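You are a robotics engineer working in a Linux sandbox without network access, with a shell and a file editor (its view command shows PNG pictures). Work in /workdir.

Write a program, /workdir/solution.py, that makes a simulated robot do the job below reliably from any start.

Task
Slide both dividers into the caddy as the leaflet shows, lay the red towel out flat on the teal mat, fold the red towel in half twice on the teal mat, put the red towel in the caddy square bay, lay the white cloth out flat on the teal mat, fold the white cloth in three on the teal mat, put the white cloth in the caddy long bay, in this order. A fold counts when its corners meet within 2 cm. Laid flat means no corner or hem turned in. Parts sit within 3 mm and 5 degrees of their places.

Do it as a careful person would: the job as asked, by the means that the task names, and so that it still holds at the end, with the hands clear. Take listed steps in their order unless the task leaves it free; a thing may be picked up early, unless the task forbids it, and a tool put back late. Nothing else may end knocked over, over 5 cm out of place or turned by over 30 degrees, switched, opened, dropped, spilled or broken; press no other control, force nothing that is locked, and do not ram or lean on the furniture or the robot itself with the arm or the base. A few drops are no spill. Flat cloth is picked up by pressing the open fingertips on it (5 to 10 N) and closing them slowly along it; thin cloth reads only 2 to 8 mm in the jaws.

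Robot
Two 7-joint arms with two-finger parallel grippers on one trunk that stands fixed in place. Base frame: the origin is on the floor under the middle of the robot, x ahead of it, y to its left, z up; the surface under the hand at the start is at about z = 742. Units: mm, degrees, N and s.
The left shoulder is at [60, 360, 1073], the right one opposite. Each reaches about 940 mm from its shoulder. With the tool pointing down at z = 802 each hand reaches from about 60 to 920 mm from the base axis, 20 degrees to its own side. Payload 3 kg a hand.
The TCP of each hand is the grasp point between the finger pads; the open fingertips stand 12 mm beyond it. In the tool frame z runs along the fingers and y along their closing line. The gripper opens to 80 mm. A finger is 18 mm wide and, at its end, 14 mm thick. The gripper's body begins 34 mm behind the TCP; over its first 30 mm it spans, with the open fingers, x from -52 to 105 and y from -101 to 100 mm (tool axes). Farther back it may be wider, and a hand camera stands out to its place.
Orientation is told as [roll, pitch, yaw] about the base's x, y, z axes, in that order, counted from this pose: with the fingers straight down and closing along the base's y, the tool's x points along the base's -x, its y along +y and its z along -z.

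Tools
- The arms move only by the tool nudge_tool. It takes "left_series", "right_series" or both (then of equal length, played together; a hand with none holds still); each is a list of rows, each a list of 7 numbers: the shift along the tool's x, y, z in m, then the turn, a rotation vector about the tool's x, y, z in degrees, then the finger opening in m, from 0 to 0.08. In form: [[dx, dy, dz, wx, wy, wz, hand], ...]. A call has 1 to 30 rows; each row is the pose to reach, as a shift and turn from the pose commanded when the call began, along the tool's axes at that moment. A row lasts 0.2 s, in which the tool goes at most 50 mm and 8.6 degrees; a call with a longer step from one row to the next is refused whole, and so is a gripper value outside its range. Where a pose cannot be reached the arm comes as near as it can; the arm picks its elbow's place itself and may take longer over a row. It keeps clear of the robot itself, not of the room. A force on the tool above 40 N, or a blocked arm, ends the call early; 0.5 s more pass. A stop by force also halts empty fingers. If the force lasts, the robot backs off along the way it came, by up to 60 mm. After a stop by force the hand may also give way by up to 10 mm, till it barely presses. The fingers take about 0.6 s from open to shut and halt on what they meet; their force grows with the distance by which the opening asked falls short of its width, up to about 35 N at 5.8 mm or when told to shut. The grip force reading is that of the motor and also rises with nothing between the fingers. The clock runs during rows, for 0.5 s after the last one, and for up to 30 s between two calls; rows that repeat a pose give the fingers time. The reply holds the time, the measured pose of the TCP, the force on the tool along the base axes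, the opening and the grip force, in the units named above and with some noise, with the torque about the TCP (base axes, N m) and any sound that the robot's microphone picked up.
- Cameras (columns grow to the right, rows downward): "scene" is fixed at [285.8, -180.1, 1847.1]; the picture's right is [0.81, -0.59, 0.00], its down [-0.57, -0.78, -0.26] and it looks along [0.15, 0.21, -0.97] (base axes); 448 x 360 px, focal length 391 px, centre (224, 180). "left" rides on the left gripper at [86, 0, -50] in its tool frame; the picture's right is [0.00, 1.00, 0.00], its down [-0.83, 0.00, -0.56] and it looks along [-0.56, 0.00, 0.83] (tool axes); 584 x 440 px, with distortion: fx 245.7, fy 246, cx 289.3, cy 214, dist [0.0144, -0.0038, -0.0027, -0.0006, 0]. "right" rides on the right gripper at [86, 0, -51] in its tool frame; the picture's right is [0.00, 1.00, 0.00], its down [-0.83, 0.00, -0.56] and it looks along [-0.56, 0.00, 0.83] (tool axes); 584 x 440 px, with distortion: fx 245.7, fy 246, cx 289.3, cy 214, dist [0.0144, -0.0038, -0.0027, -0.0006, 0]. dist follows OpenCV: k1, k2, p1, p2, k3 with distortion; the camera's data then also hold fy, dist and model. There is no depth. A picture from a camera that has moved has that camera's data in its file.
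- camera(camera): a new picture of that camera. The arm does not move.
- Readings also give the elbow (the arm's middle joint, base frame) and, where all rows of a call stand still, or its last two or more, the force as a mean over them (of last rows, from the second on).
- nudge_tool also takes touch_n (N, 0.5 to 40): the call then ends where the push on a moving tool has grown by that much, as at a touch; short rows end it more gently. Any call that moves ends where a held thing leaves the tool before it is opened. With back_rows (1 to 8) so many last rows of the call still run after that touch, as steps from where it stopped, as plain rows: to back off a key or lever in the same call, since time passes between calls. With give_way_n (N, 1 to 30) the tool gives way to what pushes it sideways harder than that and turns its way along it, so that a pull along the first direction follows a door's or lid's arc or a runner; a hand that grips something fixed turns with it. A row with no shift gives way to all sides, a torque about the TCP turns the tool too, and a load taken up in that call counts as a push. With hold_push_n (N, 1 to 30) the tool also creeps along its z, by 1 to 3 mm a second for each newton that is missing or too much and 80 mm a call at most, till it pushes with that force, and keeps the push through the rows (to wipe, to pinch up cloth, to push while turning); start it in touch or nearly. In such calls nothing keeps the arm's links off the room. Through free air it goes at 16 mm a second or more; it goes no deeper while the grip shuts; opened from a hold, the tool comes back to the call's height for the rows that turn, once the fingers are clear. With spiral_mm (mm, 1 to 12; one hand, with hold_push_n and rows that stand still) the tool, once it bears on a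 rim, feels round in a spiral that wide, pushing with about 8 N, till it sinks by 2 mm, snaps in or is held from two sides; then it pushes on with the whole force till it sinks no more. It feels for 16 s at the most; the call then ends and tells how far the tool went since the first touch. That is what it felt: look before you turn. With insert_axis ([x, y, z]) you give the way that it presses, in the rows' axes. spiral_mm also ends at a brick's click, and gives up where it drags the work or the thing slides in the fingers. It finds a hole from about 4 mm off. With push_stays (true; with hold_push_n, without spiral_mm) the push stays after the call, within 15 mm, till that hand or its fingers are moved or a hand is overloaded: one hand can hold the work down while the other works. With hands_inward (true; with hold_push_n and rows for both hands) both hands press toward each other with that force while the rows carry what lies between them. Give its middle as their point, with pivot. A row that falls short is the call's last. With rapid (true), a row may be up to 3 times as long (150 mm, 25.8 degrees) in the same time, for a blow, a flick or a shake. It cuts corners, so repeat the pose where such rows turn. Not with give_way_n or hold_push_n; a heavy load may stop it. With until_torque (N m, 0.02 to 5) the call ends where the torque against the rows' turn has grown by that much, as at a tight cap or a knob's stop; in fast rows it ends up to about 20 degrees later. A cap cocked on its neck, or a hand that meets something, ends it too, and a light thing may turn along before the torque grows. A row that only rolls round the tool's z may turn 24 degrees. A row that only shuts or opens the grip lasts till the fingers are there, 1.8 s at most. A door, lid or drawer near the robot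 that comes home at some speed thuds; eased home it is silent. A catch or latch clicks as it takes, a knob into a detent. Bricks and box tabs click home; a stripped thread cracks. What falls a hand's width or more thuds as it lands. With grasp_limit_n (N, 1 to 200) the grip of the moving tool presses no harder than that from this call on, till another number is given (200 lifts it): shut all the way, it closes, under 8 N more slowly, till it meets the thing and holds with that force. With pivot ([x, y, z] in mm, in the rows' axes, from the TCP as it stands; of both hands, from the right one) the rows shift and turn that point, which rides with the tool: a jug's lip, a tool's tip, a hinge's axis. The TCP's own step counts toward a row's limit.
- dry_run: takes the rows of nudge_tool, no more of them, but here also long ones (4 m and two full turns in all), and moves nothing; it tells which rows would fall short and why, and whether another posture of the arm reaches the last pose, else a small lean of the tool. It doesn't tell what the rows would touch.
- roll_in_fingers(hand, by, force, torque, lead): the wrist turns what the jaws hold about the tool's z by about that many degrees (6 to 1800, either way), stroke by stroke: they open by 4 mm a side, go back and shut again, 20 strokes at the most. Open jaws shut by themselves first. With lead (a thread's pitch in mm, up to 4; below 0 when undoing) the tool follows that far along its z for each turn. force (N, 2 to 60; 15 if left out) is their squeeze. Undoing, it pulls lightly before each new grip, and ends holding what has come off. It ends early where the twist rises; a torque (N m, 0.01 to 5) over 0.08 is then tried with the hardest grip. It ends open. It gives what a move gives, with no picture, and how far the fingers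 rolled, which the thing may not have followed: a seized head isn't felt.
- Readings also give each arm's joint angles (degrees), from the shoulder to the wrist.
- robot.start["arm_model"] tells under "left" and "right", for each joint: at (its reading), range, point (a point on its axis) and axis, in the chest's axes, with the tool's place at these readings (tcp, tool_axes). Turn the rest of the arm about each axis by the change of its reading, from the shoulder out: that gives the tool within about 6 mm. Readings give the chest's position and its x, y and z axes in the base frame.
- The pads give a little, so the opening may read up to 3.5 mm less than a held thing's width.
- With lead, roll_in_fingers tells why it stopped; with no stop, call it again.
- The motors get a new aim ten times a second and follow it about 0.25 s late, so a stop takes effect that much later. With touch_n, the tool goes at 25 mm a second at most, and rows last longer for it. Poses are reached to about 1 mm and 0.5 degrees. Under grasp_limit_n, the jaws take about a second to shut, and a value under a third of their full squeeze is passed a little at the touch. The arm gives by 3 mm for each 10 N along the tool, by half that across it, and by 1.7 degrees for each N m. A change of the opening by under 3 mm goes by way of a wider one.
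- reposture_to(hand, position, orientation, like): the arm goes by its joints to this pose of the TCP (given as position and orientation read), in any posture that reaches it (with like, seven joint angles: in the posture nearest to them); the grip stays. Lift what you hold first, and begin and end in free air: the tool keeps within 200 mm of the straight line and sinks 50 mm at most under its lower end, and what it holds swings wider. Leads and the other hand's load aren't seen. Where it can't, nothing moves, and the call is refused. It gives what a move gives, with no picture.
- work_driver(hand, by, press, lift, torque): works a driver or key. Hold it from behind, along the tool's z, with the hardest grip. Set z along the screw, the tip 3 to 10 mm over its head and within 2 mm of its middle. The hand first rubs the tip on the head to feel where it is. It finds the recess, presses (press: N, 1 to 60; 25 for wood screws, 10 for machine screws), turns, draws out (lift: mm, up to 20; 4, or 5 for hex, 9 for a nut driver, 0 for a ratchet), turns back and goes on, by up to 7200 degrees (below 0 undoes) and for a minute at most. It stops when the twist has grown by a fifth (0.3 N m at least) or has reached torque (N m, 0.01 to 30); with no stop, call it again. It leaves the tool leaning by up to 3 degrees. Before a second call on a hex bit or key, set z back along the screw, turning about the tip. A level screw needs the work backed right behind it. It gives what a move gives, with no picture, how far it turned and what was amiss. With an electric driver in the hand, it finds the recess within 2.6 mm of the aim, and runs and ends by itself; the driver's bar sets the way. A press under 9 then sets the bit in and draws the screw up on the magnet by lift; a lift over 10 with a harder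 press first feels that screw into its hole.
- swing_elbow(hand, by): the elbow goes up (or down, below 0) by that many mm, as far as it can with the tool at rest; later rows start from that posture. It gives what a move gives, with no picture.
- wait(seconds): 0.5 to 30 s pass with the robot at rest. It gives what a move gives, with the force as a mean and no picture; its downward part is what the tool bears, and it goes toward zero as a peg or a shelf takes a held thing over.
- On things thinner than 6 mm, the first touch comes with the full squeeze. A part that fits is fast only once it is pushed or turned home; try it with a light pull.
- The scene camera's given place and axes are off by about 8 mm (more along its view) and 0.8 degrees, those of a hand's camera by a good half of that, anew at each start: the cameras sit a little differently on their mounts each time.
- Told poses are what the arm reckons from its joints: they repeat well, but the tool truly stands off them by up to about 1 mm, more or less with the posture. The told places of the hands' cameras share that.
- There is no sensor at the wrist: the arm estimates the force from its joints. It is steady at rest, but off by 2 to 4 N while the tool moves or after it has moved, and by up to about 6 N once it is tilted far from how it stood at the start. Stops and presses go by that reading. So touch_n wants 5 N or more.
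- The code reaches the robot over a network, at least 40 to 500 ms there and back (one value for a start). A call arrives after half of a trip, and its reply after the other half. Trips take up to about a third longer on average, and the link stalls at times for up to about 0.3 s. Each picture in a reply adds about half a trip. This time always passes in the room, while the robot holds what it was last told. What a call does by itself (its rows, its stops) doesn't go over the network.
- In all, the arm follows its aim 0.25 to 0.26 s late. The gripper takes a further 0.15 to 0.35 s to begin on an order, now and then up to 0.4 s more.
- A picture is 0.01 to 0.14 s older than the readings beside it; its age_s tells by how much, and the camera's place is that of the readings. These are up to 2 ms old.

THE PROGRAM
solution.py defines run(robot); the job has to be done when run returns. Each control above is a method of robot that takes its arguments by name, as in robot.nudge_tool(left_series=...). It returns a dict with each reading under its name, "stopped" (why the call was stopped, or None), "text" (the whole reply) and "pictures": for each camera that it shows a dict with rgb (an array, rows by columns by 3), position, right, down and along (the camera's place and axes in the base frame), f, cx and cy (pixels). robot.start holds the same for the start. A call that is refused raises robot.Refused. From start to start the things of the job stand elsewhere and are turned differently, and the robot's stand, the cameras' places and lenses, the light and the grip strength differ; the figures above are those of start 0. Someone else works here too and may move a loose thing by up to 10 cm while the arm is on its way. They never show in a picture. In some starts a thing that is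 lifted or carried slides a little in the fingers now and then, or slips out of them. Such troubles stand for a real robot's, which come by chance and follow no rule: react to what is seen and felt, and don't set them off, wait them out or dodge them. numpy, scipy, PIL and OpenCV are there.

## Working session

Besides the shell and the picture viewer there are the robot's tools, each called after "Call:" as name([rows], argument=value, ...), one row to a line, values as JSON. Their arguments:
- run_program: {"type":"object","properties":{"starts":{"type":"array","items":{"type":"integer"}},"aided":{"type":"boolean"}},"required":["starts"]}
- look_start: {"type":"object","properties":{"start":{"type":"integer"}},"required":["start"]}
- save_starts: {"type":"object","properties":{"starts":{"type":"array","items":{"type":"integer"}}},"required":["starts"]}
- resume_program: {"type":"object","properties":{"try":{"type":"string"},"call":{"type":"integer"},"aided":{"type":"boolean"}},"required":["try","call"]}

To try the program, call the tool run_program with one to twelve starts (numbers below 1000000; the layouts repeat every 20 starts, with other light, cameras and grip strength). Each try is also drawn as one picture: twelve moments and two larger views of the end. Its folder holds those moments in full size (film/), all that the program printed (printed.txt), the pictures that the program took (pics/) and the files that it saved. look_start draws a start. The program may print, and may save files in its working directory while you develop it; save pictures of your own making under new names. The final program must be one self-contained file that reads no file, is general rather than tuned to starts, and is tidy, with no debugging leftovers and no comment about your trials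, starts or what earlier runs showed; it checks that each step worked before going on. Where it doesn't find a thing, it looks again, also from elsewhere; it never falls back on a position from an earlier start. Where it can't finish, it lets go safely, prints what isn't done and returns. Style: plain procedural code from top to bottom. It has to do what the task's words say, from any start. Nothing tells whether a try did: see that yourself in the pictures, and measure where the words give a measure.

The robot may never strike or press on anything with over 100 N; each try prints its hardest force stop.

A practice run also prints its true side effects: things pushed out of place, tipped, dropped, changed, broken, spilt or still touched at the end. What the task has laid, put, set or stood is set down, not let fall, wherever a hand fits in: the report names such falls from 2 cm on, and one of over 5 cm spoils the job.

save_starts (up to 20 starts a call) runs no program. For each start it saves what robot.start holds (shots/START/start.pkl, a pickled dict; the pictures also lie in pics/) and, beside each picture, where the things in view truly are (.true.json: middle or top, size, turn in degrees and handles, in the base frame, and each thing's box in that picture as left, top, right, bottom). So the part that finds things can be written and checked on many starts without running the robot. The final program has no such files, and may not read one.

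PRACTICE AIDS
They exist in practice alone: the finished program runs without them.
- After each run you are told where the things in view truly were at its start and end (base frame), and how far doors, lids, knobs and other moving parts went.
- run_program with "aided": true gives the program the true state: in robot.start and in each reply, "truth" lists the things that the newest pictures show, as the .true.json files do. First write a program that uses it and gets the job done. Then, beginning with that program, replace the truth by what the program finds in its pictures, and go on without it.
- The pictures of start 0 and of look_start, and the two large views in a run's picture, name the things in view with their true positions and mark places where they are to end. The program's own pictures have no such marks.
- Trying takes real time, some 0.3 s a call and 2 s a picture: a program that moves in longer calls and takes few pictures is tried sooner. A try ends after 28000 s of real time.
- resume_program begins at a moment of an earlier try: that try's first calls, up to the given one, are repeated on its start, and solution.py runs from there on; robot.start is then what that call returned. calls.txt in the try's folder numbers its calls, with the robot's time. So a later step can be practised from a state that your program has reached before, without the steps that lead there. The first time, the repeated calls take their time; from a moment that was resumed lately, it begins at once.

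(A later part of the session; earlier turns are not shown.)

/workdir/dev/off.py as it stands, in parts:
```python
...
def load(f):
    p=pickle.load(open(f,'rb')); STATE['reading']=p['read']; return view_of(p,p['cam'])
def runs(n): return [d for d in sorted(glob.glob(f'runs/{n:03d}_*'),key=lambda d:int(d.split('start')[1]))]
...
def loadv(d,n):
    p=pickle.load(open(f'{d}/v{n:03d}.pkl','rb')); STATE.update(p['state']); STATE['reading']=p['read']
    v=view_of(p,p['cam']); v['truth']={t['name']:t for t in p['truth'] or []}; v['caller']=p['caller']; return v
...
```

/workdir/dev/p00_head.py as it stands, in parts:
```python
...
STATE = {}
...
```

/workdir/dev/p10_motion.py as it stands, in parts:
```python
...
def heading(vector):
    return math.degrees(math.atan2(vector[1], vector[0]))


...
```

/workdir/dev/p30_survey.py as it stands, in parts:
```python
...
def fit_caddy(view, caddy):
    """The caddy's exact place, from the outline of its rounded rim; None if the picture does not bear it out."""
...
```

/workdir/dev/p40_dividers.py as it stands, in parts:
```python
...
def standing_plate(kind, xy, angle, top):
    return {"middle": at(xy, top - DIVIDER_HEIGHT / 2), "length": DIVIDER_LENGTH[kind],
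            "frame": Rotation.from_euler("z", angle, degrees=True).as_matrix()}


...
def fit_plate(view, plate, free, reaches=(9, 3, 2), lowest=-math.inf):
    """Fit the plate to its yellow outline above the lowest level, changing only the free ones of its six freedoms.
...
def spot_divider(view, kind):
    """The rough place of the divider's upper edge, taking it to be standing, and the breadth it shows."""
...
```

```bash
cd /workdir/dev; cat dbg.py e5.py off.py mk.sh mont.py; for s in 1 3 8 13; do echo == $s; cat ../runs/006_start$s/log.txt; ls ../runs/006_start$s; done
```

```text
# ---- debugging helpers (not part of the final program)
import pickle, time, json
_T0 = time.time()
_STARTS = [[440.7, 390.9, 1061.3, 482.9, -54.1, 1009.8], [567.7, 380.4, 1040.0, 558.8, -120.7, 1001.8], [484.6, 297.8, 989.7, 409.2, -33.4, 1062.1], [543.4, 417.4, 992.3, 481.3, -61.7, 1011.0], [444.5, 288.9, 980.6, 482.6, -48.0, 1041.8], [448.1, 360.9, 1049.0, 538.0, -112.3, 989.2], [492.8, 434.7, 1067.6, 621.3, -107.8, 1082.1], [507.5, 372.0, 1026.2, 482.2, -53.0, 1015.3], [522.2, 314.7, 1016.4, 407.7, -43.5, 1079.7], [492.3, 339.7, 1021.4, 600.6, -125.3, 1082.4], [548.1, 420.9, 1014.2, 406.9, -55.6, 1047.4], [482.6, 345.3, 1042.8, 408.4, -41.6, 1068.1], [538.2, 365.0, 1080.3, 478.6, -78.6, 1016.0], [399.6, 351.4, 1047.3, 577.4, -138.1, 985.7], [511.2, 396.5, 981.2, 581.6, -145.9, 1032.3], [469.8, 300.3, 1062.8, 667.0, -125.9, 1005.1], [430.6, 339.7, 1015.6, 409.0, -33.8, 1086.0], [574.8, 385.6, 1053.0, 409.4, -35.6, 1048.1], [544.4, 383.7, 1066.9, 615.1, -102.4, 1083.8], [452.5, 311.0, 1042.3, 614.8, -114.5, 1047.4]]
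def variant(robot):
    p = np.array(robot.start["left_position"] + robot.start["right_position"])
    return int(np.argmin([np.linalg.norm(p - q) for q in _STARTS]))
def log(*a):
    with open("log.txt", "a") as f:
        print("[%.0f|%.0f]" % (STATE["reading"]["time"], time.time() - _T0), *[np.round(x, 1).tolist() if isinstance(x, (np.ndarray, float, np.floating)) else x for x in a], file=f)
def show(tag="", hands=HANDS):
    r = STATE["reading"]
    log(tag, *[f"{h[0]}: {r[h+'_position']} {r[h+'_orientation']} F{r[h+'_wrist_force']} w{r[h+'_grip_width']} g{r[h+'_grasp_force']}" for h in hands], r["stopped"] or "")
def tfind(name, r=None):
    for t in (r or STATE["reading"]).get("truth") or []:
        if t["name"] == name: return t
def tshow(name, tag=""):
    t = tfind(name)
    if t and "own_corners" in t: log(tag, name, [[int(v) for v in c] for c in t["own_corners"]], "open", t["lies_open"], "top", t["top_z"])
    elif t: log(tag, name, t.get("centre"), t.get("yaw"), t.get("tilt"))
    return t
def shot(cam, name):
    r = STATE["robot"].camera(camera=cam)
    q = dict(r["pictures"][cam]); q["truth"] = r.get("truth"); q["cam"] = cam
    q["read"] = {k: v for k, v in STATE["reading"].items() if k not in ("pictures", "truth", "arm_model")}
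    pickle.dump(q, open(name + ".pkl", "wb"))
    if r.get("truth"): STATE["reading"]["truth"] = r["truth"]
    return q
def dbegin(robot):
    STATE.update(robot=robot, reading=robot.start, grip={h: (0.0 if robot.start[h + "_grasp_force"] > 10 else robot.start[h + "_grip_width"]) for h in HANDS})
    STATE.update(balance={h: np.ones(3, np.float32) for h in HANDS}, mount={h: np.zeros(6) for h in HANDS}, mat={"z": SURFACE})
_N = [0]
def look(hand):
    _N[0] += 1
    r = STATE["robot"].camera(camera=hand)
    q = dict(r["pictures"][hand]); q["truth"] = r.get("truth"); q["cam"] = hand
    q["read"] = {k: v for k, v in STATE["reading"].items() if k not in ("pictures", "truth", "arm_model")}
    q["state"] = {k: v for k, v in STATE.items() if k not in ("robot", "reading")}
    import sys
    q["caller"] = [sys._getframe(k).f_code.co_name for k in (1, 2)]
    pickle.dump(q, open("v%03d.pkl" % _N[0], "wb"))
    if r.get("truth"): STATE["reading"]["truth"] = r["truth"]
    log("look", _N[0], hand, *q["caller"])
    return view_of(q, hand)
def run(robot):
    dbegin(robot)
    try:
        survey()
        log(STATE['mat'],STATE['caddy'],STATE['mount'])
        fit_divider('long'); log('LONG DONE')
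        fit_divider('short'); log('SHORT DONE')
    except Trouble as t:
        print('FAILED',t)
# offline helpers
import glob,pickle,sys,os
os.chdir('/workdir')
for f in sorted(glob.glob('dev/p[0-9][0-9]_*.py')): exec(open(f).read())
STATE.update(balance={h:np.ones(3,np.float32) for h in HANDS}, mount={h:np.zeros(6) for h in HANDS})
np.set_printoptions(precision=2,suppress=True,linewidth=200)
def load(f):
    p=pickle.load(open(f,'rb')); STATE['reading']=p['read']; return view_of(p,p['cam'])
def runs(n): return [d for d in sorted(glob.glob(f'runs/{n:03d}_*'),key=lambda d:int(d.split('start')[1]))]
def tile(ims,cols,out,sc=1):
    ims=[np.clip(i,0,255).astype(np.uint8) for i in ims]
    ims=[cv2.resize(i,None,fx=sc,fy=sc,interpolation=cv2.INTER_AREA if sc<1 else cv2.INTER_CUBIC) if sc!=1 else i for i in ims]
    H=max(i.shape[0] for i in ims);W=max(i.shape[1] for i in ims)
    ims=[cv2.copyMakeBorder(i,0,H-i.shape[0]+2,0,W-i.shape[1]+2,0) for i in ims]
    while len(ims)%cols: ims.append(np.zeros_like(ims[0]))
    cv2.imwrite(out,np.vstack([np.hstack(ims[j:j+cols]) for j in range(0,len(ims),cols)])[:,:,::-1])
def log(*a): print(*[np.round(x, 1).tolist() if isinstance(x, (np.ndarray, float, np.floating)) else x for x in a])
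def show(*a): pass
def tshow(*a): pass
def loadv(d,n):
    p=pickle.load(open(f'{d}/v{n:03d}.pkl','rb')); STATE.update(p['state']); STATE['reading']=p['read']
    v=view_of(p,p['cam']); v['truth']={t['name']:t for t in p['truth'] or []}; v['caller']=p['caller']; return v
def calls(d): return [(int(l.split()[2]),l.split()[3:]) for l in open(d+'/log.txt') if l.split()[1:2]==['look']]
#!/bin/bash
cd /workdir/dev; cat p[0-8][0-9]_*.py dbg.py $@ > ../solution.py; python3 -m py_compile ../solution.py; date
import sys,cv2,numpy as np,pickle
# usage: mont.py out cols scale files...
out,cols,sc=sys.argv[1],int(sys.argv[2]),float(sys.argv[3])
ims=[]
for f in sys.argv[4:]:
    im=pickle.load(open(f,'rb'))['rgb'][:,:,::-1].copy() if f.endswith('.pkl') else cv2.imread(f)
    im=cv2.resize(im,None,fx=sc,fy=sc,interpolation=cv2.INTER_CUBIC if sc>1 else cv2.INTER_AREA)
    cv2.putText(im,'/'.join(f.split('/')[-3:]).replace('pics/','').replace('runs/','')[-34:],(3,14),0,0.5,(0,255,0),1)
    ims.append(im)
H=max(i.shape[0] for i in ims);W=max(i.shape[1] for i in ims)
ims=[cv2.copyMakeBorder(i,0,H-i.shape[0],0,W-i.shape[1],0) for i in ims]
while len(ims)%cols: ims.append(np.zeros_like(ims[0]))
cv2.imwrite(out,np.vstack([np.hstack(ims[j:j+cols]) for j in range(0,len(ims),cols)]))
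== 1
[2|4] look 1 left look_down search
[9|13] look 2 right calibrate survey
[15|20] look 3 right calibrate survey
[19|26] look 4 right calibrate survey
[22|30] look 5 right calibrate survey
[31|42] look 6 left calibrate survey
[37|49] look 7 left calibrate survey
[42|55] look 8 left calibrate survey
[45|59] look 9 left calibrate survey
[52|68] look 10 right look_down search
[56|73] look 11 right look_down find_caddy
[56|73] {'middle': array([524.24909848,  40.70796576]), 'angle': np.float64(0.08373999992568044), 'length': np.float64(340.30140513670875), 'width': np.float64(320.1677374718989), 'z': np.float64(740.1891835736569)} {'middle': array([ 510.18190676, -295.26913929]), 'angle': np.float64(0.1572707754868361)} {'left': array([-0.68031509,  9.03222678, -0.82095954,  0.55836162, -0.20434764,
       -0.22562088]), 'right': array([ 3.52422758,  1.57940276, -0.39961187, -0.04979961,  0.410407  ,
       -0.69447551])}
[60|78] look 12 left look_down search
[63|82] look 13 left look_down find_divider
[65|86] look 14 left look_down find_divider
[65|86] TROUBLE the long divider was not made out
[65|86]  l: [547.0, 470.6, 1080.3] [0.2, 24.1, 0.2] F[-0.9, -1.5, -2.8] w80.0 g0.0 r: [569.7, -294.6, 1019.7] [0.1, 24.1, 0.1] F[1.6, -3.1, -1.9] w80.0 g0.1 
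[65|87]  long divider [510.0, 476.0, 769.0] -90.0 0
[65|87]  caddy [510.0, -295.0, 760.0] -90.0 0
[73|96] look 15 left look_down search
[76|100] look 16 left look_down find_divider
[79|104] look 17 left look_down find_divider
[79|104] TROUBLE the long divider was not made out
[79|104]  l: [547.8, 471.0, 1079.7] [-0.1, 24.2, 0.0] F[0.2, -0.7, -0.6] w80.0 g0.2 r: [379.4, -499.5, 1030.2] [0.2, 0.1, -0.1] F[0.8, -3.9, 0.4] w80.0 g0.0 
[79|105]  long divider [510.0, 476.0, 769.0] -90.0 0
[79|105]  caddy [510.0, -295.0, 760.0] -90.0 0
[86|114] look 18 left look_down search
[89|118] look 19 left look_down find_divider
[92|121] look 20 left look_down find_divider
[92|121] TROUBLE the long divider was not made out
[92|121]  l: [546.5, 470.8, 1079.8] [0.0, 24.2, 0.4] F[0.5, 0.2, -1.4] w80.0 g0.1 r: [380.1, -500.0, 1030.3] [-0.1, -0.1, -0.1] F[1.4, -0.5, 1.9] w80.0 g0.0 
[92|123]  long divider [510.0, 476.0, 769.0] -90.0 0
[92|123]  caddy [510.0, -295.0, 760.0] -90.0 0
[99|131] look 21 left look_down search
[102|135] look 22 left look_down find_divider
[105|139] look 23 left look_down find_divider
[105|139] TROUBLE the long divider was not made out
[105|139]  l: [548.4, 470.2, 1079.2] [0.4, 23.9, 0.0] F[-1.7, -0.5, -2.0] w80.0 g0.1 r: [380.0, -499.9, 1030.3] [-0.1, -0.1, -0.1] F[1.2, -4.5, 0.0] w80.0 g0.0 
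[105|140]  long divider [510.0, 476.0, 769.0] -90.0 0
[105|140]  caddy [510.0, -295.0, 760.0] -90.0 0
calls.txt
film
film.png
log.txt
pics
printed.txt
solution.py
trouble104.pkl
trouble65.pkl
trouble78.pkl
trouble91.pkl
v001.pkl
v002.pkl
v003.pkl
v004.pkl
v005.pkl
v006.pkl
v007.pkl
v008.pkl
v009.pkl
v010.pkl
v011.pkl
v012.pkl
v013.pkl
v014.pkl
v015.pkl
v016.pkl
v017.pkl
v018.pkl
v019.pkl
v020.pkl
v021.pkl
v022.pkl
v023.pkl
== 3
[2|4] look 1 left look_down search
[8|11] look 2 right calibrate survey
[13|19] look 3 right calibrate survey
[17|23] look 4 right calibrate survey
[19|28] look 5 right calibrate survey
[27|37] look 6 left calibrate survey
[32|44] look 7 left calibrate survey
[36|49] look 8 left calibrate survey
[38|53] look 9 left calibrate survey
[45|62] look 10 right look_down search
[48|66] look 11 right look_down find_caddy
[48|66] {'middle': array([525.11730254,  39.51423983]), 'angle': np.float64(-0.35814649022374034), 'length': np.float64(341.31321891953405), 'width': np.float64(321.2154696372554), 'z': np.float64(742.2357212950262)} {'middle': array([ 509.45520547, -295.60069452]), 'angle': np.float64(-0.03572499592829104)} {'left': array([ 0.12847338, -0.45319365,  4.06887487,  0.15204205,  0.40809667,
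        0.5081696 ]), 'right': array([-1.02540847, -1.16800759,  5.9778422 , -0.17663787,  0.21361127,
       -0.48736453])}
[51|70] look 12 left look_down search
[53|74] look 13 left look_down find_divider
[54|76] look 14 left look_down find_divider
[54|76] TROUBLE the long divider was not made out
[54|76]  l: [548.4, 470.1, 1081.9] [0.0, 24.1, -0.3] F[0.0, -0.8, 0.0] w79.9 g0.0 r: [568.5, -293.3, 1021.5] [-0.2, 24.1, -0.2] F[2.3, 0.2, 1.0] w79.9 g0.1 
[54|77]  long divider [510.0, 476.0, 769.0] -90.0 0
[54|77]  caddy [510.0, -295.0, 760.0] -90.0 0
[61|86] look 15 left look_down search
[63|89] look 16 left look_down find_divider
[65|92] look 17 left look_down find_divider
[65|92] TROUBLE the long divider was not made out
[65|92]  l: [550.4, 469.9, 1081.8] [0.2, 24.2, 0.5] F[-0.6, -1.9, 0.4] w79.9 g0.1 r: [380.4, -499.9, 1032.3] [-0.1, 0.1, 0.3] F[0.2, 1.4, 0.3] w79.9 g0.0 
[65|92]  long divider [510.0, 476.0, 769.0] -90.0 0
[65|92]  caddy [510.0, -295.0, 760.0] -90.0 0
[71|101] look 18 left look_down search
[73|104] look 19 left look_down find_divider
[75|107] look 20 left look_down find_divider
[75|107] TROUBLE the long divider was not made out
[75|107]  l: [550.2, 469.9, 1081.4] [0.3, 24.1, 0.2] F[0.1, -1.1, 0.7] w79.9 g0.0 r: [380.0, -500.2, 1032.0] [0.2, -0.2, -0.2] F[0.3, 1.5, 1.9] w79.9 g0.1 
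[75|108]  long divider [510.0, 476.0, 769.0] -90.0 0
[75|108]  caddy [510.0, -295.0, 760.0] -90.0 0
[81|116] look 21 left look_down search
[83|119] look 22 left look_down find_divider
[85|122] look 23 left look_down find_divider
[85|122] TROUBLE the long divider was not made out
[85|122]  l: [549.8, 469.3, 1081.9] [0.0, 23.8, 0.1] F[-0.6, -1.5, -0.1] w79.9 g0.1 r: [380.0, -500.0, 1032.1] [0.0, 0.2, -0.2] F[0.9, 2.6, 0.8] w79.9 g0.1 
[85|123]  long divider [510.0, 476.0, 769.0] -90.0 0
[85|123]  caddy [510.0, -295.0, 760.0] -90.0 0
calls.txt
film
film.png
log.txt
pics
printed.txt
solution.py
trouble54.pkl
trouble64.pkl
trouble74.pkl
trouble84.pkl
v001.pkl
v002.pkl
v003.pkl
v004.pkl
v005.pkl
v006.pkl
v007.pkl
v008.pkl
v009.pkl
v010.pkl
v011.pkl
v012.pkl
v013.pkl
v014.pkl
v015.pkl
v016.pkl
v017.pkl
v018.pkl
v019.pkl
v020.pkl
v021.pkl
v022.pkl
v023.pkl
== 8
[2|5] look 1 left look_down search
[8|13] look 2 right calibrate survey
[14|22] look 3 right calibrate survey
[18|27] look 4 right calibrate survey
[21|31] look 5 right calibrate survey
[30|42] look 6 left calibrate survey
[36|49] look 7 left calibrate survey
[40|55] look 8 left calibrate survey
[43|59] look 9 left calibrate survey
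[51|69] look 10 right look_down search
[55|75] look 11 right look_down find_caddy
[55|75] {'middle': array([524.11374279,  40.11987068]), 'angle': np.float64(0.15095357794055742), 'length': np.float64(340.4517172398426), 'width': np.float64(320.2653187228939), 'z': np.float64(740.9791455198775)} {'middle': array([ 510.67076797, -293.80762872]), 'angle': np.float64(-0.08196615211727476)} {'left': array([ 0.73987357,  2.93456554, -1.90877002,  0.17193897, -0.21372691,
        0.04398372]), 'right': array([ 1.03165145,  1.07984141, 12.260792  , -0.08351281, -0.47725584,
        0.44186965])}
[59|81] look 12 left look_down search
[62|84] look 13 left look_down find_divider
[64|88] look 14 left look_down find_divider
[64|88] TROUBLE the long divider was not made out
[64|88]  l: [553.1, 479.7, 1080.9] [-0.1, 23.9, -0.2] F[-0.3, -0.5, -0.1] w79.9 g0.0 r: [566.4, -292.9, 1020.3] [-0.2, 23.9, 0.0] F[0.7, 1.5, -0.8] w79.9 g0.0 
[64|90]  long divider [510.0, 476.0, 769.0] -90.0 0
[64|90]  caddy [510.0, -295.0, 760.0] -90.0 0
[72|99] look 15 left look_down search
[74|104] look 16 left look_down find_divider
[76|107] look 17 left look_down find_divider
[76|107] TROUBLE the long divider was not made out
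[76|107]  l: [550.6, 472.7, 1080.8] [0.0, 24.0, -0.2] F[-0.8, 0.7, -0.1] w79.9 g0.0 r: [380.0, -499.6, 1030.5] [0.1, 0.0, 0.0] F[0.7, 0.8, -0.1] w79.9 g0.1 
[76|109]  long divider [510.0, 476.0, 769.0] -90.0 0
[76|109]  caddy [510.0, -295.0, 760.0] -90.0 0
[84|118] look 18 left look_down search
[86|122] look 19 left look_down find_divider
[86|122] ribs [-6.800000190734863, -1.5]
[106|153] look 20 right look_from_side slide_in
[106|153] side 82 finger off -1.4 d [3.3, -0.0, -3.9] [-0.0, 0.1, 0.0]
[108|158] look 21 left look_along slide_in
[108|158] along 5 ([509.52, -294.52], np.float64(0.12)) d [-0.02, 1.11, 0.0] [-0.0, -0.0, -0.09]
[112|162] settled l: [457.9, -318.8, 817.0] [0.1, -0.2, 0.1] F[-0.3, -0.7, -0.1] w3.6 g35.7 
[112|162] want [457.7, -318.6, 816.8]
[112|164] look 22 left slide_in fit_divider
[114|169] look 23 left slide_in fit_divider
[114|169] entered l: [458.0, -318.6, 802.2] [-0.4, 0.1, 0.0] F[-0.9, -1.0, -0.5] w3.6 g35.4 
[114|169] width 21.2 21.0
[114|169]  long divider [510.0, -315.0, 789.0] -90.0 1
[117|174] bottom l: [458.1, -319.2, 781.8] [0.1, -0.1, 0.2] F[-1.9, -0.2, 1.0] w3.6 g36.1 stopped in row 7 (left hand): the force on the tool changed by as much as was asked; the commanded pose now lies on the row's line, as far along as the tool got
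[117|174]  long divider [510.0, -315.0, 769.0] -90.0 0
[120|181] look 24 right look_from_side slide_in
[120|181] side 85 finger off -1.8 d [0.5, -0.0, 0.6] [-0.0, 0.1, -0.0]
[122|185] look 25 left look_along slide_in
[122|185] along 5 ([509.13, -294.73], np.float64(0.13)) d [-0.0, 1.74, 0.0] [-0.0, 0.0, -0.26]
[130|196] settled l: [457.6, -319.6, 816.9] [-0.1, -0.3, 0.1] F[-0.5, -0.1, -0.8] w3.6 g35.5 
[130|196] want [457.9, -318.8, 817.3]
[130|198] look 26 left slide_in fit_divider
[132|203] look 27 left slide_in fit_divider
[132|203] entered l: [457.9, -318.9, 802.4] [0.1, -0.3, 0.2] F[0.8, -0.5, -0.2] w3.6 g36.4 
[132|203] width 21.1 21.7
[132|203]  long divider [510.0, -315.0, 790.0] -90.0 0
[135|207] bottom l: [457.8, -318.9, 781.7] [0.1, -0.2, 0.2] F[0.0, -1.4, -0.1] w3.6 g35.9 stopped in row 7 (left hand): the force on the tool changed by as much as was asked; the commanded pose now lies on the row's line, as far along as the tool got
[135|207]  long divider [510.0, -315.0, 769.0] -90.0 0
[139|215] look 28 right look_from_side slide_in
[139|215] side 89 finger off -2.6 d [0.8, -0.0, -0.1] [-0.0, 0.2, 0.0]
[140|219] look 29 left look_along slide_in
[140|219] along 5 ([509.29, -294.56], np.float64(0.12)) d [-0.0, 1.85, 0.0] [-0.0, -0.0, -0.29]
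[148|230] settled l: [459.2, -317.7, 816.7] [0.1, -0.5, 0.1] F[-0.4, 0.0, -0.4] w3.6 g36.3 
[148|230] want [459.5, -318.8, 817.0]
[148|232] look 30 left slide_in fit_divider
[151|237] look 31 left slide_in fit_divider
[151|237] entered l: [459.0, -319.5, 802.2] [0.2, -0.4, 0.1] F[-3.6, 0.9, 1.0] w3.6 g35.9 
[151|237] width 21.3 21.7
[151|237]  long divider [511.0, -316.0, 790.0] -90.0 0
[153|241] bottom l: [459.4, -319.4, 781.5] [-0.3, -0.2, 0.3] F[-2.3, -0.2, 2.9] w3.6 g36.1 stopped in row 7 (left hand): the force on the tool changed by as much as was asked; the commanded pose now lies on the row's line, as far along as the tool got
[153|241]  long divider [511.0, -315.0, 769.0] -90.0 0
[156|248] look 32 right look_from_side slide_in
[156|248] side 88 finger off 3.0 d [-5.9, -0.0, -0.6] [0.0, -0.1, 0.0]
[158|252] look 33 left look_along slide_in
[158|252] along 4 ([509.99, -294.58], np.float64(0.19)) d [0.0, 2.08, -0.0] [-0.0, -0.0, -0.35]
[166|264] settled l: [452.8, -318.6, 816.9] [-0.1, -0.5, 0.2] F[0.4, -1.0, 3.7] w3.6 g35.6 
[166|264] want [453.0, -318.6, 816.5]
[166|266] look 34 left slide_in fit_divider
[169|271] look 35 left slide_in fit_divider
[169|271] entered l: [454.2, -318.6, 805.9] [0.0, -0.6, -0.2] F[0.7, -0.2, 9.6] w3.6 g36.5 
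[169|271] width 22.3 30.6
[169|271]  long divider [504.0, -315.0, 787.0] -90.0 7
[172|278] look 36 right look_from_side slide_in
[172|278] TROUBLE the divider was not made out in the fingers
[172|278]  l: [452.3, -318.9, 842.6] [0.4, -0.6, -0.3] F[-0.7, -0.2, -0.5] w3.6 g35.9 r: [451.1, -539.9, 1019.7] [0.2, -24.4, 89.8] F[-0.1, 0.1, -0.7] w79.9 g0.2 
[172|280]  long divider [502.0, -315.0, 824.0] -90.0 7
[172|280]  caddy [510.0, -295.0, 760.0] -90.0 0
[183|292] look 37 left look_down search
[187|297] look 38 right look_down search
[192|303] look 39 left look_down search
[195|307] look 40 right look_down find_divider
[197|310] look 41 right look_down find_divider
[197|310] TROUBLE the long divider was not made out
[197|310]  l: [558.0, 129.9, 1140.9] [0.0, 24.1, -0.1] F[0.3, 0.3, -1.0] w79.7 g0.0 r: [540.5, -337.8, 1080.6] [0.1, 24.3, -0.1] F[1.2, 0.8, 0.2] w79.9 g0.1 
[197|312]  long divider [502.0, -315.0, 787.0] -90.0 7
[197|312]  caddy [510.0, -295.0, 760.0] -90.0 0
calls.txt
film
film.png
log.txt
pics
printed.txt
solution.py
trouble172.pkl
trouble197.pkl
trouble63.pkl
trouble76.pkl
v001.pkl
v002.pkl
v003.pkl
v004.pkl
v005.pkl
v006.pkl
v007.pkl
v008.pkl
v009.pkl
v010.pkl
v011.pkl
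v012.pkl
v013.pkl
v014.pkl
v015.pkl
v016.pkl
v017.pkl
v018.pkl
v019.pkl
v020.pkl
v021.pkl
v022.pkl
v023.pkl
v024.pkl
v025.pkl
v026.pkl
v027.pkl
v028.pkl
v029.pkl
v030.pkl
v031.pkl
v032.pkl
v033.pkl
v034.pkl
v035.pkl
v036.pkl
v037.pkl
v038.pkl
v039.pkl
v040.pkl
v041.pkl
== 13
[2|4] look 1 left look_down search
[8|11] look 2 right calibrate survey
[13|17] look 3 right calibrate survey
[16|22] look 4 right calibrate survey
[18|26] look 5 right calibrate survey
[26|36] look 6 left calibrate survey
[31|42] look 7 left calibrate survey
[35|47] look 8 left calibrate survey
[37|51] look 9 left calibrate survey
[44|60] look 10 right look_down search
[48|64] look 11 right look_down find_caddy
[48|65] {'middle': array([524.19683749,  39.47015663]), 'angle': np.float64(0.03806988429031706), 'length': np.float64(339.2230260809422), 'width': np.float64(319.0703335672939), 'z': np.float64(740.4630039708314)} {'middle': array([ 509.7749224 , -294.29734519]), 'angle': np.float64(-0.23854302560957308)} {'left': array([-6.00740489, -0.61787093,  5.42540013,  0.02806679,  0.31462431,
       -0.30489145]), 'right': array([ 1.35417529,  3.94103682, -2.15076392,  0.60478465,  0.01773604,
        0.10840864])}
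[50|69] look 12 left look_down search
[52|72] look 13 left look_down find_divider
[54|75] look 14 left look_down find_divider
[54|75] TROUBLE the long divider was not made out
[54|75]  l: [548.6, 468.8, 1080.2] [-0.1, 24.2, -0.4] F[0.0, -0.7, 0.5] w80.0 g0.1 r: [568.4, -294.5, 1019.8] [0.2, 24.0, 0.1] F[0.7, -1.2, -2.0] w80.0 g0.1 
[54|76]  long divider [510.0, 476.0, 769.0] -90.0 0
[54|76]  caddy [510.0, -295.0, 760.0] -90.0 0
[60|84] look 15 left look_down search
[62|87] look 16 left look_down find_divider
[64|90] look 17 left look_down find_divider
[64|90] TROUBLE the long divider was not made out
[64|90]  l: [546.4, 469.4, 1079.4] [-0.1, 24.2, -0.1] F[-0.2, -0.6, 1.4] w80.0 g0.1 r: [380.4, -500.1, 1030.5] [-0.1, 0.0, 0.2] F[-0.7, -2.2, -1.4] w80.0 g0.1 
[64|91]  long divider [510.0, 476.0, 769.0] -90.0 0
[64|91]  caddy [510.0, -295.0, 760.0] -90.0 0
[69|98] look 18 left look_down search
[71|101] look 19 left look_down find_divider
[73|104] look 20 left look_down find_divider
[73|104] TROUBLE the long divider was not made out
[73|104]  l: [547.1, 469.1, 1080.4] [-0.4, 23.8, 0.0] F[0.5, 0.1, 0.4] w80.0 g0.0 r: [380.2, -500.2, 1030.6] [0.2, 0.2, -0.3] F[1.6, -3.1, 0.2] w80.0 g0.0 
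[73|105]  long divider [510.0, 476.0, 769.0] -90.0 0
[73|105]  caddy [510.0, -295.0, 760.0] -90.0 0
[79|113] look 21 left look_down search
[81|116] look 22 left look_down find_divider
[82|119] look 23 left look_down find_divider
[82|119] TROUBLE the long divider was not made out
[82|119]  l: [548.1, 468.8, 1080.0] [0.1, 24.1, 0.1] F[-0.5, -0.3, 0.4] w80.0 g0.1 r: [379.9, -500.0, 1030.7] [-0.2, 0.0, 0.2] F[1.0, -4.1, 1.6] w80.0 g0.0 
[82|120]  long divider [510.0, 476.0, 769.0] -90.0 0
[82|120]  caddy [510.0, -295.0, 760.0] -90.0 0
calls.txt
film
film.png
log.txt
pics
printed.txt
solution.py
trouble54.pkl
trouble63.pkl
trouble72.pkl
trouble82.pkl
v001.pkl
v002.pkl
v003.pkl
v004.pkl
v005.pkl
v006.pkl
v007.pkl
v008.pkl
v009.pkl
v010.pkl
v011.pkl
v012.pkl
v013.pkl
v014.pkl
v015.pkl
v016.pkl
v017.pkl
v018.pkl
v019.pkl
v020.pkl
v021.pkl
v022.pkl
v023.pkl
```

```bash
cd /workdir; python3 dev/mont.py v/a.png 3 1 runs/006_start1/v012.pkl runs/006_start1/v013.pkl runs/006_start8/v019.pkl runs/006_start8/v020.pkl runs/006_start8/v021.pkl runs/006_start8/v032.pkl
```

```text
(no output)
```

View /workdir/v/a.png

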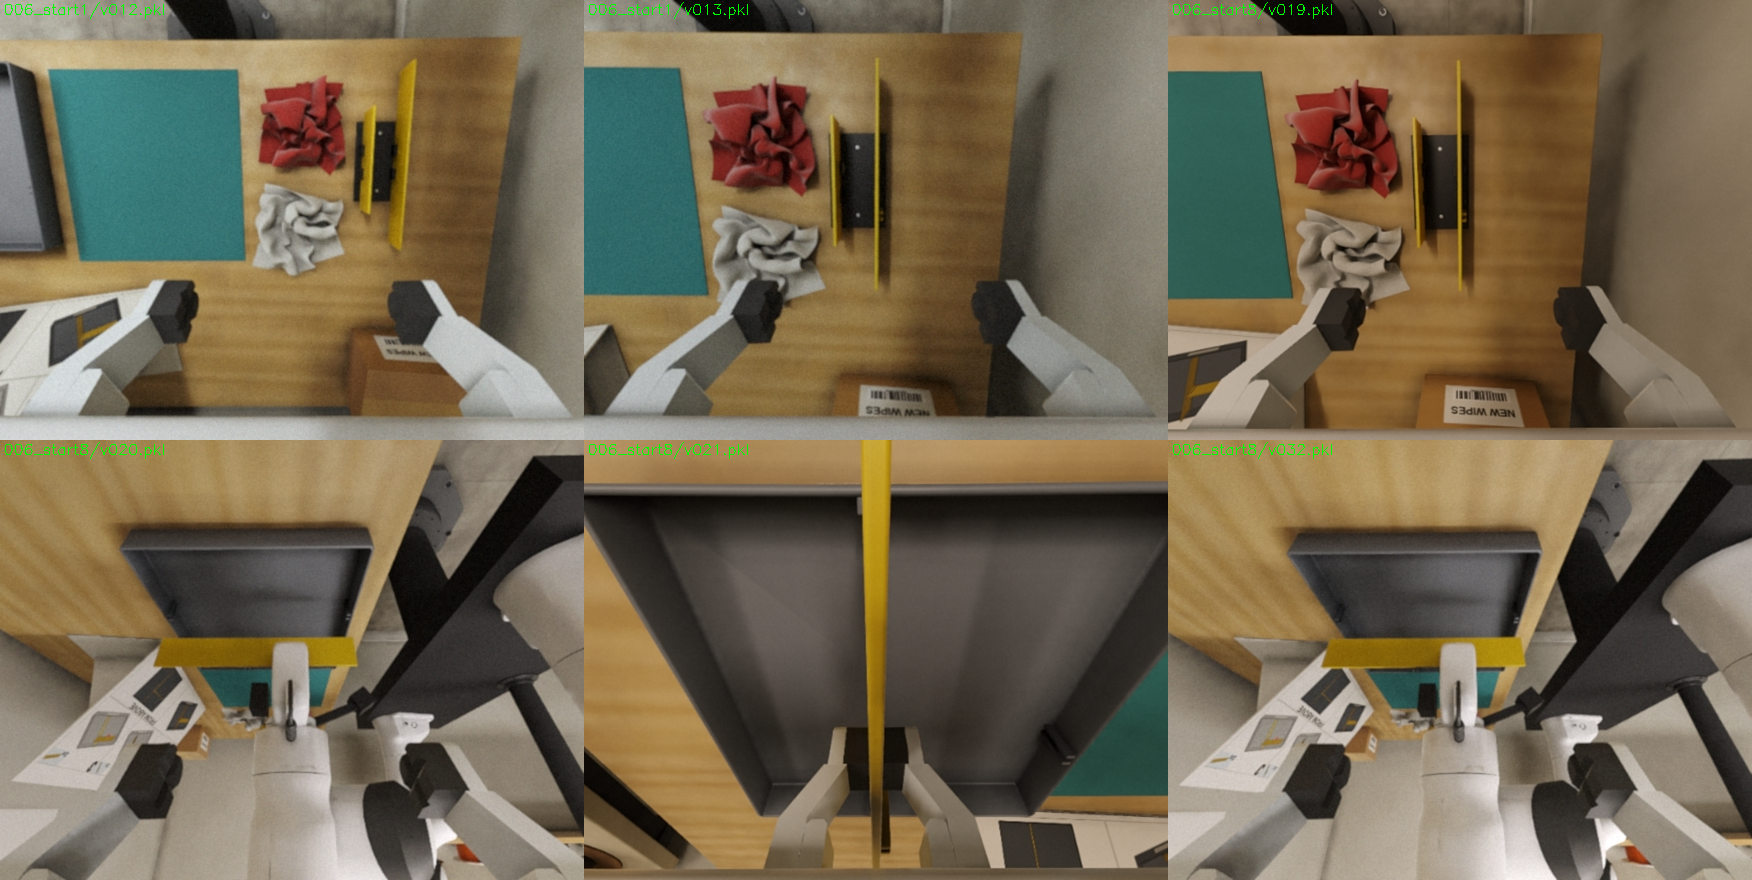

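```bash
cd /workdir; cat > /tmp/t1.py <<'E'
exec(open('/workdir/dev/off.py').read())
for d in runs(6):
    for n in (12,13,14):
        v=loadv(d,n)
        for kind in ('long','short'):
            r=spot_divider(v,kind)
            if r is None: print(d,n,kind,None); continue
            p,w=r
            q,a=fit_plate(v,p,(0,1,5),(6,3,2))
            print(d,n,kind,p['middle'],round(w),'->',q['middle'],round(heading(q['frame'][:,0]),2),a)
d='runs/006_start8'
for n in (20,24,28,32):
    v=loadv(d,n)
    print(n,v['place'],v['truth'].get('long divider'),STATE['reading']['left_position'])
    c=fit_caddy(v,STATE['caddy']); print(c)
    p=standing_plate('long',(510,-319),0,STATE['reading']['left_position'][2]+12)
    q,a=fit_plate(v,p,(0,2,4),(24,9,3,2)); print(q['middle'],p['middle'],a)
    q,a=fit_plate(v,p,(0,1,2,4),(24,9,3,2)); print(q['middle'],a)
E
python3 /tmp/t1.py
```

```text
runs/006_start1 12 long [508.78 471.11 767.19] 21 -> [508.8  473.22 767.19] 0.09 112
runs/006_start1 12 short [509.91 416.99 767.19] 18 -> [507.84 417.16 767.19] -0.03 84
runs/006_start1 13 long None
runs/006_start1 13 short [511.63 421.04 767.19] 9 -> [514.53 415.96 767.19] -0.43 20
runs/006_start1 14 long None
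runs/006_start1 14 short [512.19 421.22 767.19] 8 -> [520.7  411.52 767.19] -0.3 40
runs/006_start3 12 long [511.16 470.63 769.24] 21 -> [510.44 473.34 769.24] -0.48 92
runs/006_start3 12 short [511.35 413.71 769.24] 13 -> [509.63 417.16 769.24] -0.69 65
runs/006_start3 13 long None
runs/006_start3 13 short [511.71 420.57 769.24] 9 -> [524.74 411.22 769.24] -3.76 19
runs/006_start3 14 long None
runs/006_start3 14 short [516.33 420.51 769.24] 8 -> [524.85 410.45 769.24] -0.99 35
runs/006_start8 12 long [508.37 470.16 767.98] 23 -> [507.95 472.54 767.98] 0.06 123
runs/006_start8 12 short [509.53 420.42 767.98] 22 -> [507.9  416.39 767.98] 0.04 103
runs/006_start8 13 long [515.12 480.28 767.98] 8 -> [515.12 473.05 767.98] -0.01 40
runs/006_start8 13 short [511.01 420.07 767.98] 9 -> [526.93 409.46 767.98] -0.17 40
runs/006_start8 14 long None
runs/006_start8 14 short [510.85 420.49 767.98] 9 -> [518.49 409.73 767.98] -0.33 41
runs/006_start13 12 long [509.33 469.01 767.46] 20 -> [508.93 472.15 767.46] -0.06 113
runs/006_start13 12 short [509.96 413.52 767.46] 14 -> [507.84 416.28 767.46] -0.63 63
runs/006_start13 13 long None
runs/006_start13 13 short [511.67 420.68 767.46] 8 -> [516.49 409.63 767.46] -0.4 43
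runs/006_start13 14 long None
runs/006_start13 14 short [511.19 420.35 767.46] 7 -> [518.99 411.09 767.46] -0.23 43
20 [ 457.99 -625.23 1041.62] {'name': 'long divider', 'centre': [510.0, -313.0, 843.0], 'size': [11.0, 294.0, 50.0], 'yaw': -90.0, 'tilt': 0, 'foot_top_z': [817.0, 868.0]} [458.2, -316.9, 855.4]
{'middle': array([ 511.87, -301.15]), 'angle': np.float64(-0.2305798695530355)}
[ 512.2  -319.    847.02] [ 510.  -319.   842.4] 65
[ 511.09 -315.28  844.34] 83
24 [ 457.1  -627.43 1035.32] {'name': 'long divider', 'centre': [509.0, -314.0, 836.0], 'size': [11.0, 294.0, 50.0], 'yaw': -90.0, 'tilt': 0, 'foot_top_z': [811.0, 862.0]} [457.6, -318.1, 849.3]
{'middle': array([ 511.7 , -301.24]), 'angle': np.float64(-0.11251594269984991)}
[ 510.92 -319.    839.41] [ 510.  -319.   836.3] 72
[ 510.49 -316.59  837.6 ] 91
28 [ 457.7  -628.73 1034.52] {'name': 'long divider', 'centre': [510.0, -315.0, 837.0], 'size': [11.0, 294.0, 50.0], 'yaw': -90.0, 'tilt': 0, 'foot_top_z': [811.0, 863.0]} [458.2, -318.9, 850.2]
{'middle': array([ 511.88, -301.03]), 'angle': np.float64(-0.24253313389576786)}
[ 511.18 -319.    839.92] [ 510.  -319.   837.2] 85
[ 511.03 -317.48  838.66] 96
32 [ 458.4  -627.13 1036.22] {'name': 'long divider', 'centre': [511.0, -315.0, 838.0], 'size': [11.0, 294.0, 50.0], 'yaw': -90.0, 'tilt': 0, 'foot_top_z': [813.0, 863.0]} [458.8, -318.4, 850.3]
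{'middle': array([ 512.03, -301.15]), 'angle': np.float64(-0.07444623691673596)}
[ 512.34 -319.    841.24] [ 510.  -319.   837.3] 69
[ 511.84 -316.55  839.49] 92
```

```bash
cd /workdir; python3 - <<'E'
import json,glob
t=json.load(open(glob.glob('shots/0/pics/*scene.true.json')[0]))
for x in (t if isinstance(t,list) else t.get('things',t)):
    print(json.dumps(x)[:900])
E
cat dev/e4.py | head -80; ls runs/004_*
```

```text
{"name": "long divider", "centre": [510.0, 476.0, 769.0], "size": [11.0, 294.0, 50.0], "yaw": -90.0, "tilt": 0, "foot_top_z": [744.0, 794.0], "box": [116, 38, 198, 97]}
{"name": "short divider", "centre": [510.0, 417.0, 769.0], "size": [4.0, 168.0, 50.0], "yaw": -90.0, "tilt": 0, "foot_top_z": [744.0, 794.0], "box": [144, 62, 192, 99]}
{"name": "red towel", "centre": [449.0, 309.0, 756.0], "corners": [[533.0, 359.0, 741.0], [382.0, 377.0, 753.0], [386.0, 242.0, 742.0], [508.0, 230.0, 749.0]], "top_z": 790.0, "own_corners": [[382.0, 377.0, 753.0], [386.0, 242.0, 742.0], [508.0, 230.0, 749.0], [533.0, 359.0, 741.0]], "lies_open": 0.31, "box": [142, 92, 203, 149]}
{"name": "teal mat", "top": [525.0, 40.0, 742.0], "size": [320.0, 340.0], "yaw": -90.0}
{"name": "caddy square bay", "top": [457.0, -232.0, 744.0], "size": [170.0, 191.0], "yaw": -90.0}
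{"name": "white cloth", "centre": [624.0, 300.0, 755.0], "corners": [[681.0, 391.0, 741.0], [575.0, 381.0, 741.0], [546.0, 240.0, 746.0], [705.0, 211.0, 741.0]], "top_z": 792.0, "own_corners": [[575.0, 381.0, 741.0], [577.0, 242.0, 741.0], [705.0, 211.0, 741.0], [681.0, 391.0, 741.0]], "lies_open": 0.36, "box": [194, 63, 259, 120]}
{"name": "caddy long bay", "top": [510.0, -382.0, 744.0], "size": [122.0, 296.0], "yaw": -90.0}
{"name": "caddy", "centre": [510.0, -295.0, 760.0], "size": [304.0, 304.0, 40.0], "yaw": -90.0, "tilt": 0, "foot_top_z": [740.0, 780.0], "box": [238, 195, 399, 358]}
{"name": "leaflet", "centre": [883.0, -29.0, 873.0], "size": [420.0, 193.0, 265.0], "yaw": -98.0, "tilt": 0, "foot_top_z": [740.0, 1005.0], "box": [292, 7, 448, 200]}
def run(robot):
    dbegin(robot)
    move({'left':camera_pose([520,330,1180]),'right':camera_pose([520,-280,1180])}); show()
    shot('left','s_left'); shot('right','s_right')
    views=[((525,40,1090),0,20,0),((525,40,1090),75,20,0),((525,40,1090),-75,20,0),((385,40,960),0,-3,0),((560,40,1000),0,36,0)]
    for h,o in (('right','left'),('left','right')):
        move({o:(at((400,480*SIDE[o]),1050),turned())})
        for i,(c,y,p,r) in enumerate(views):
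            move({h:camera_pose(c,y,p,r)},rest=1); show(f'{h}{i}',[h]); shot(h,f'k_{h}{i}')
        if h=='right':
            move({h:camera_pose([510,-295,1080])},rest=1); shot(h,'caddy_r')
    move({'left':camera_pose([449,310,960])},rest=1); shot('left','red')
    move({'left':camera_pose([624,300,960])},rest=1); shot('left','white')
    move({'left':camera_pose([510,445,1070])},rest=1); shot('left','rack0')
    move({'left':camera_pose([510,540,950],-90,15)},rest=1); shot('left','rack1')
    move({'left':camera_pose([510,350,950],90,15)},rest=1); shot('left','rack2'); show()
    move({'left':(at((450,-319),900),turned()),'right':(at((400,-620),1050),turned())},rest=1); show(); shot('left','caddy_l')
runs/004_start1:
c1.pkl
c10.pkl
c2.pkl
c3.pkl
c4.pkl
c5.pkl
c6.pkl
c7.pkl
c8.pkl
c9.pkl
calls.txt
film
film.png
pics
printed.txt
solution.py

runs/004_start11:
c1.pkl
c10.pkl
c2.pkl
c3.pkl
c4.pkl
c5.pkl
c6.pkl
c7.pkl
c8.pkl
c9.pkl
calls.txt
film
film.png
pics
printed.txt
solution.py

runs/004_start2:
c1.pkl
c10.pkl
c2.pkl
c3.pkl
c4.pkl
c5.pkl
c6.pkl
c7.pkl
c8.pkl
c9.pkl
calls.txt
film
film.png
pics
printed.txt
solution.py

runs/004_start3:
c1.pkl
c10.pkl
c2.pkl
c3.pkl
c4.pkl
c5.pkl
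c6.pkl
c7.pkl
c8.pkl
c9.pkl
calls.txt
film
film.png
pics
printed.txt
solution.py
```

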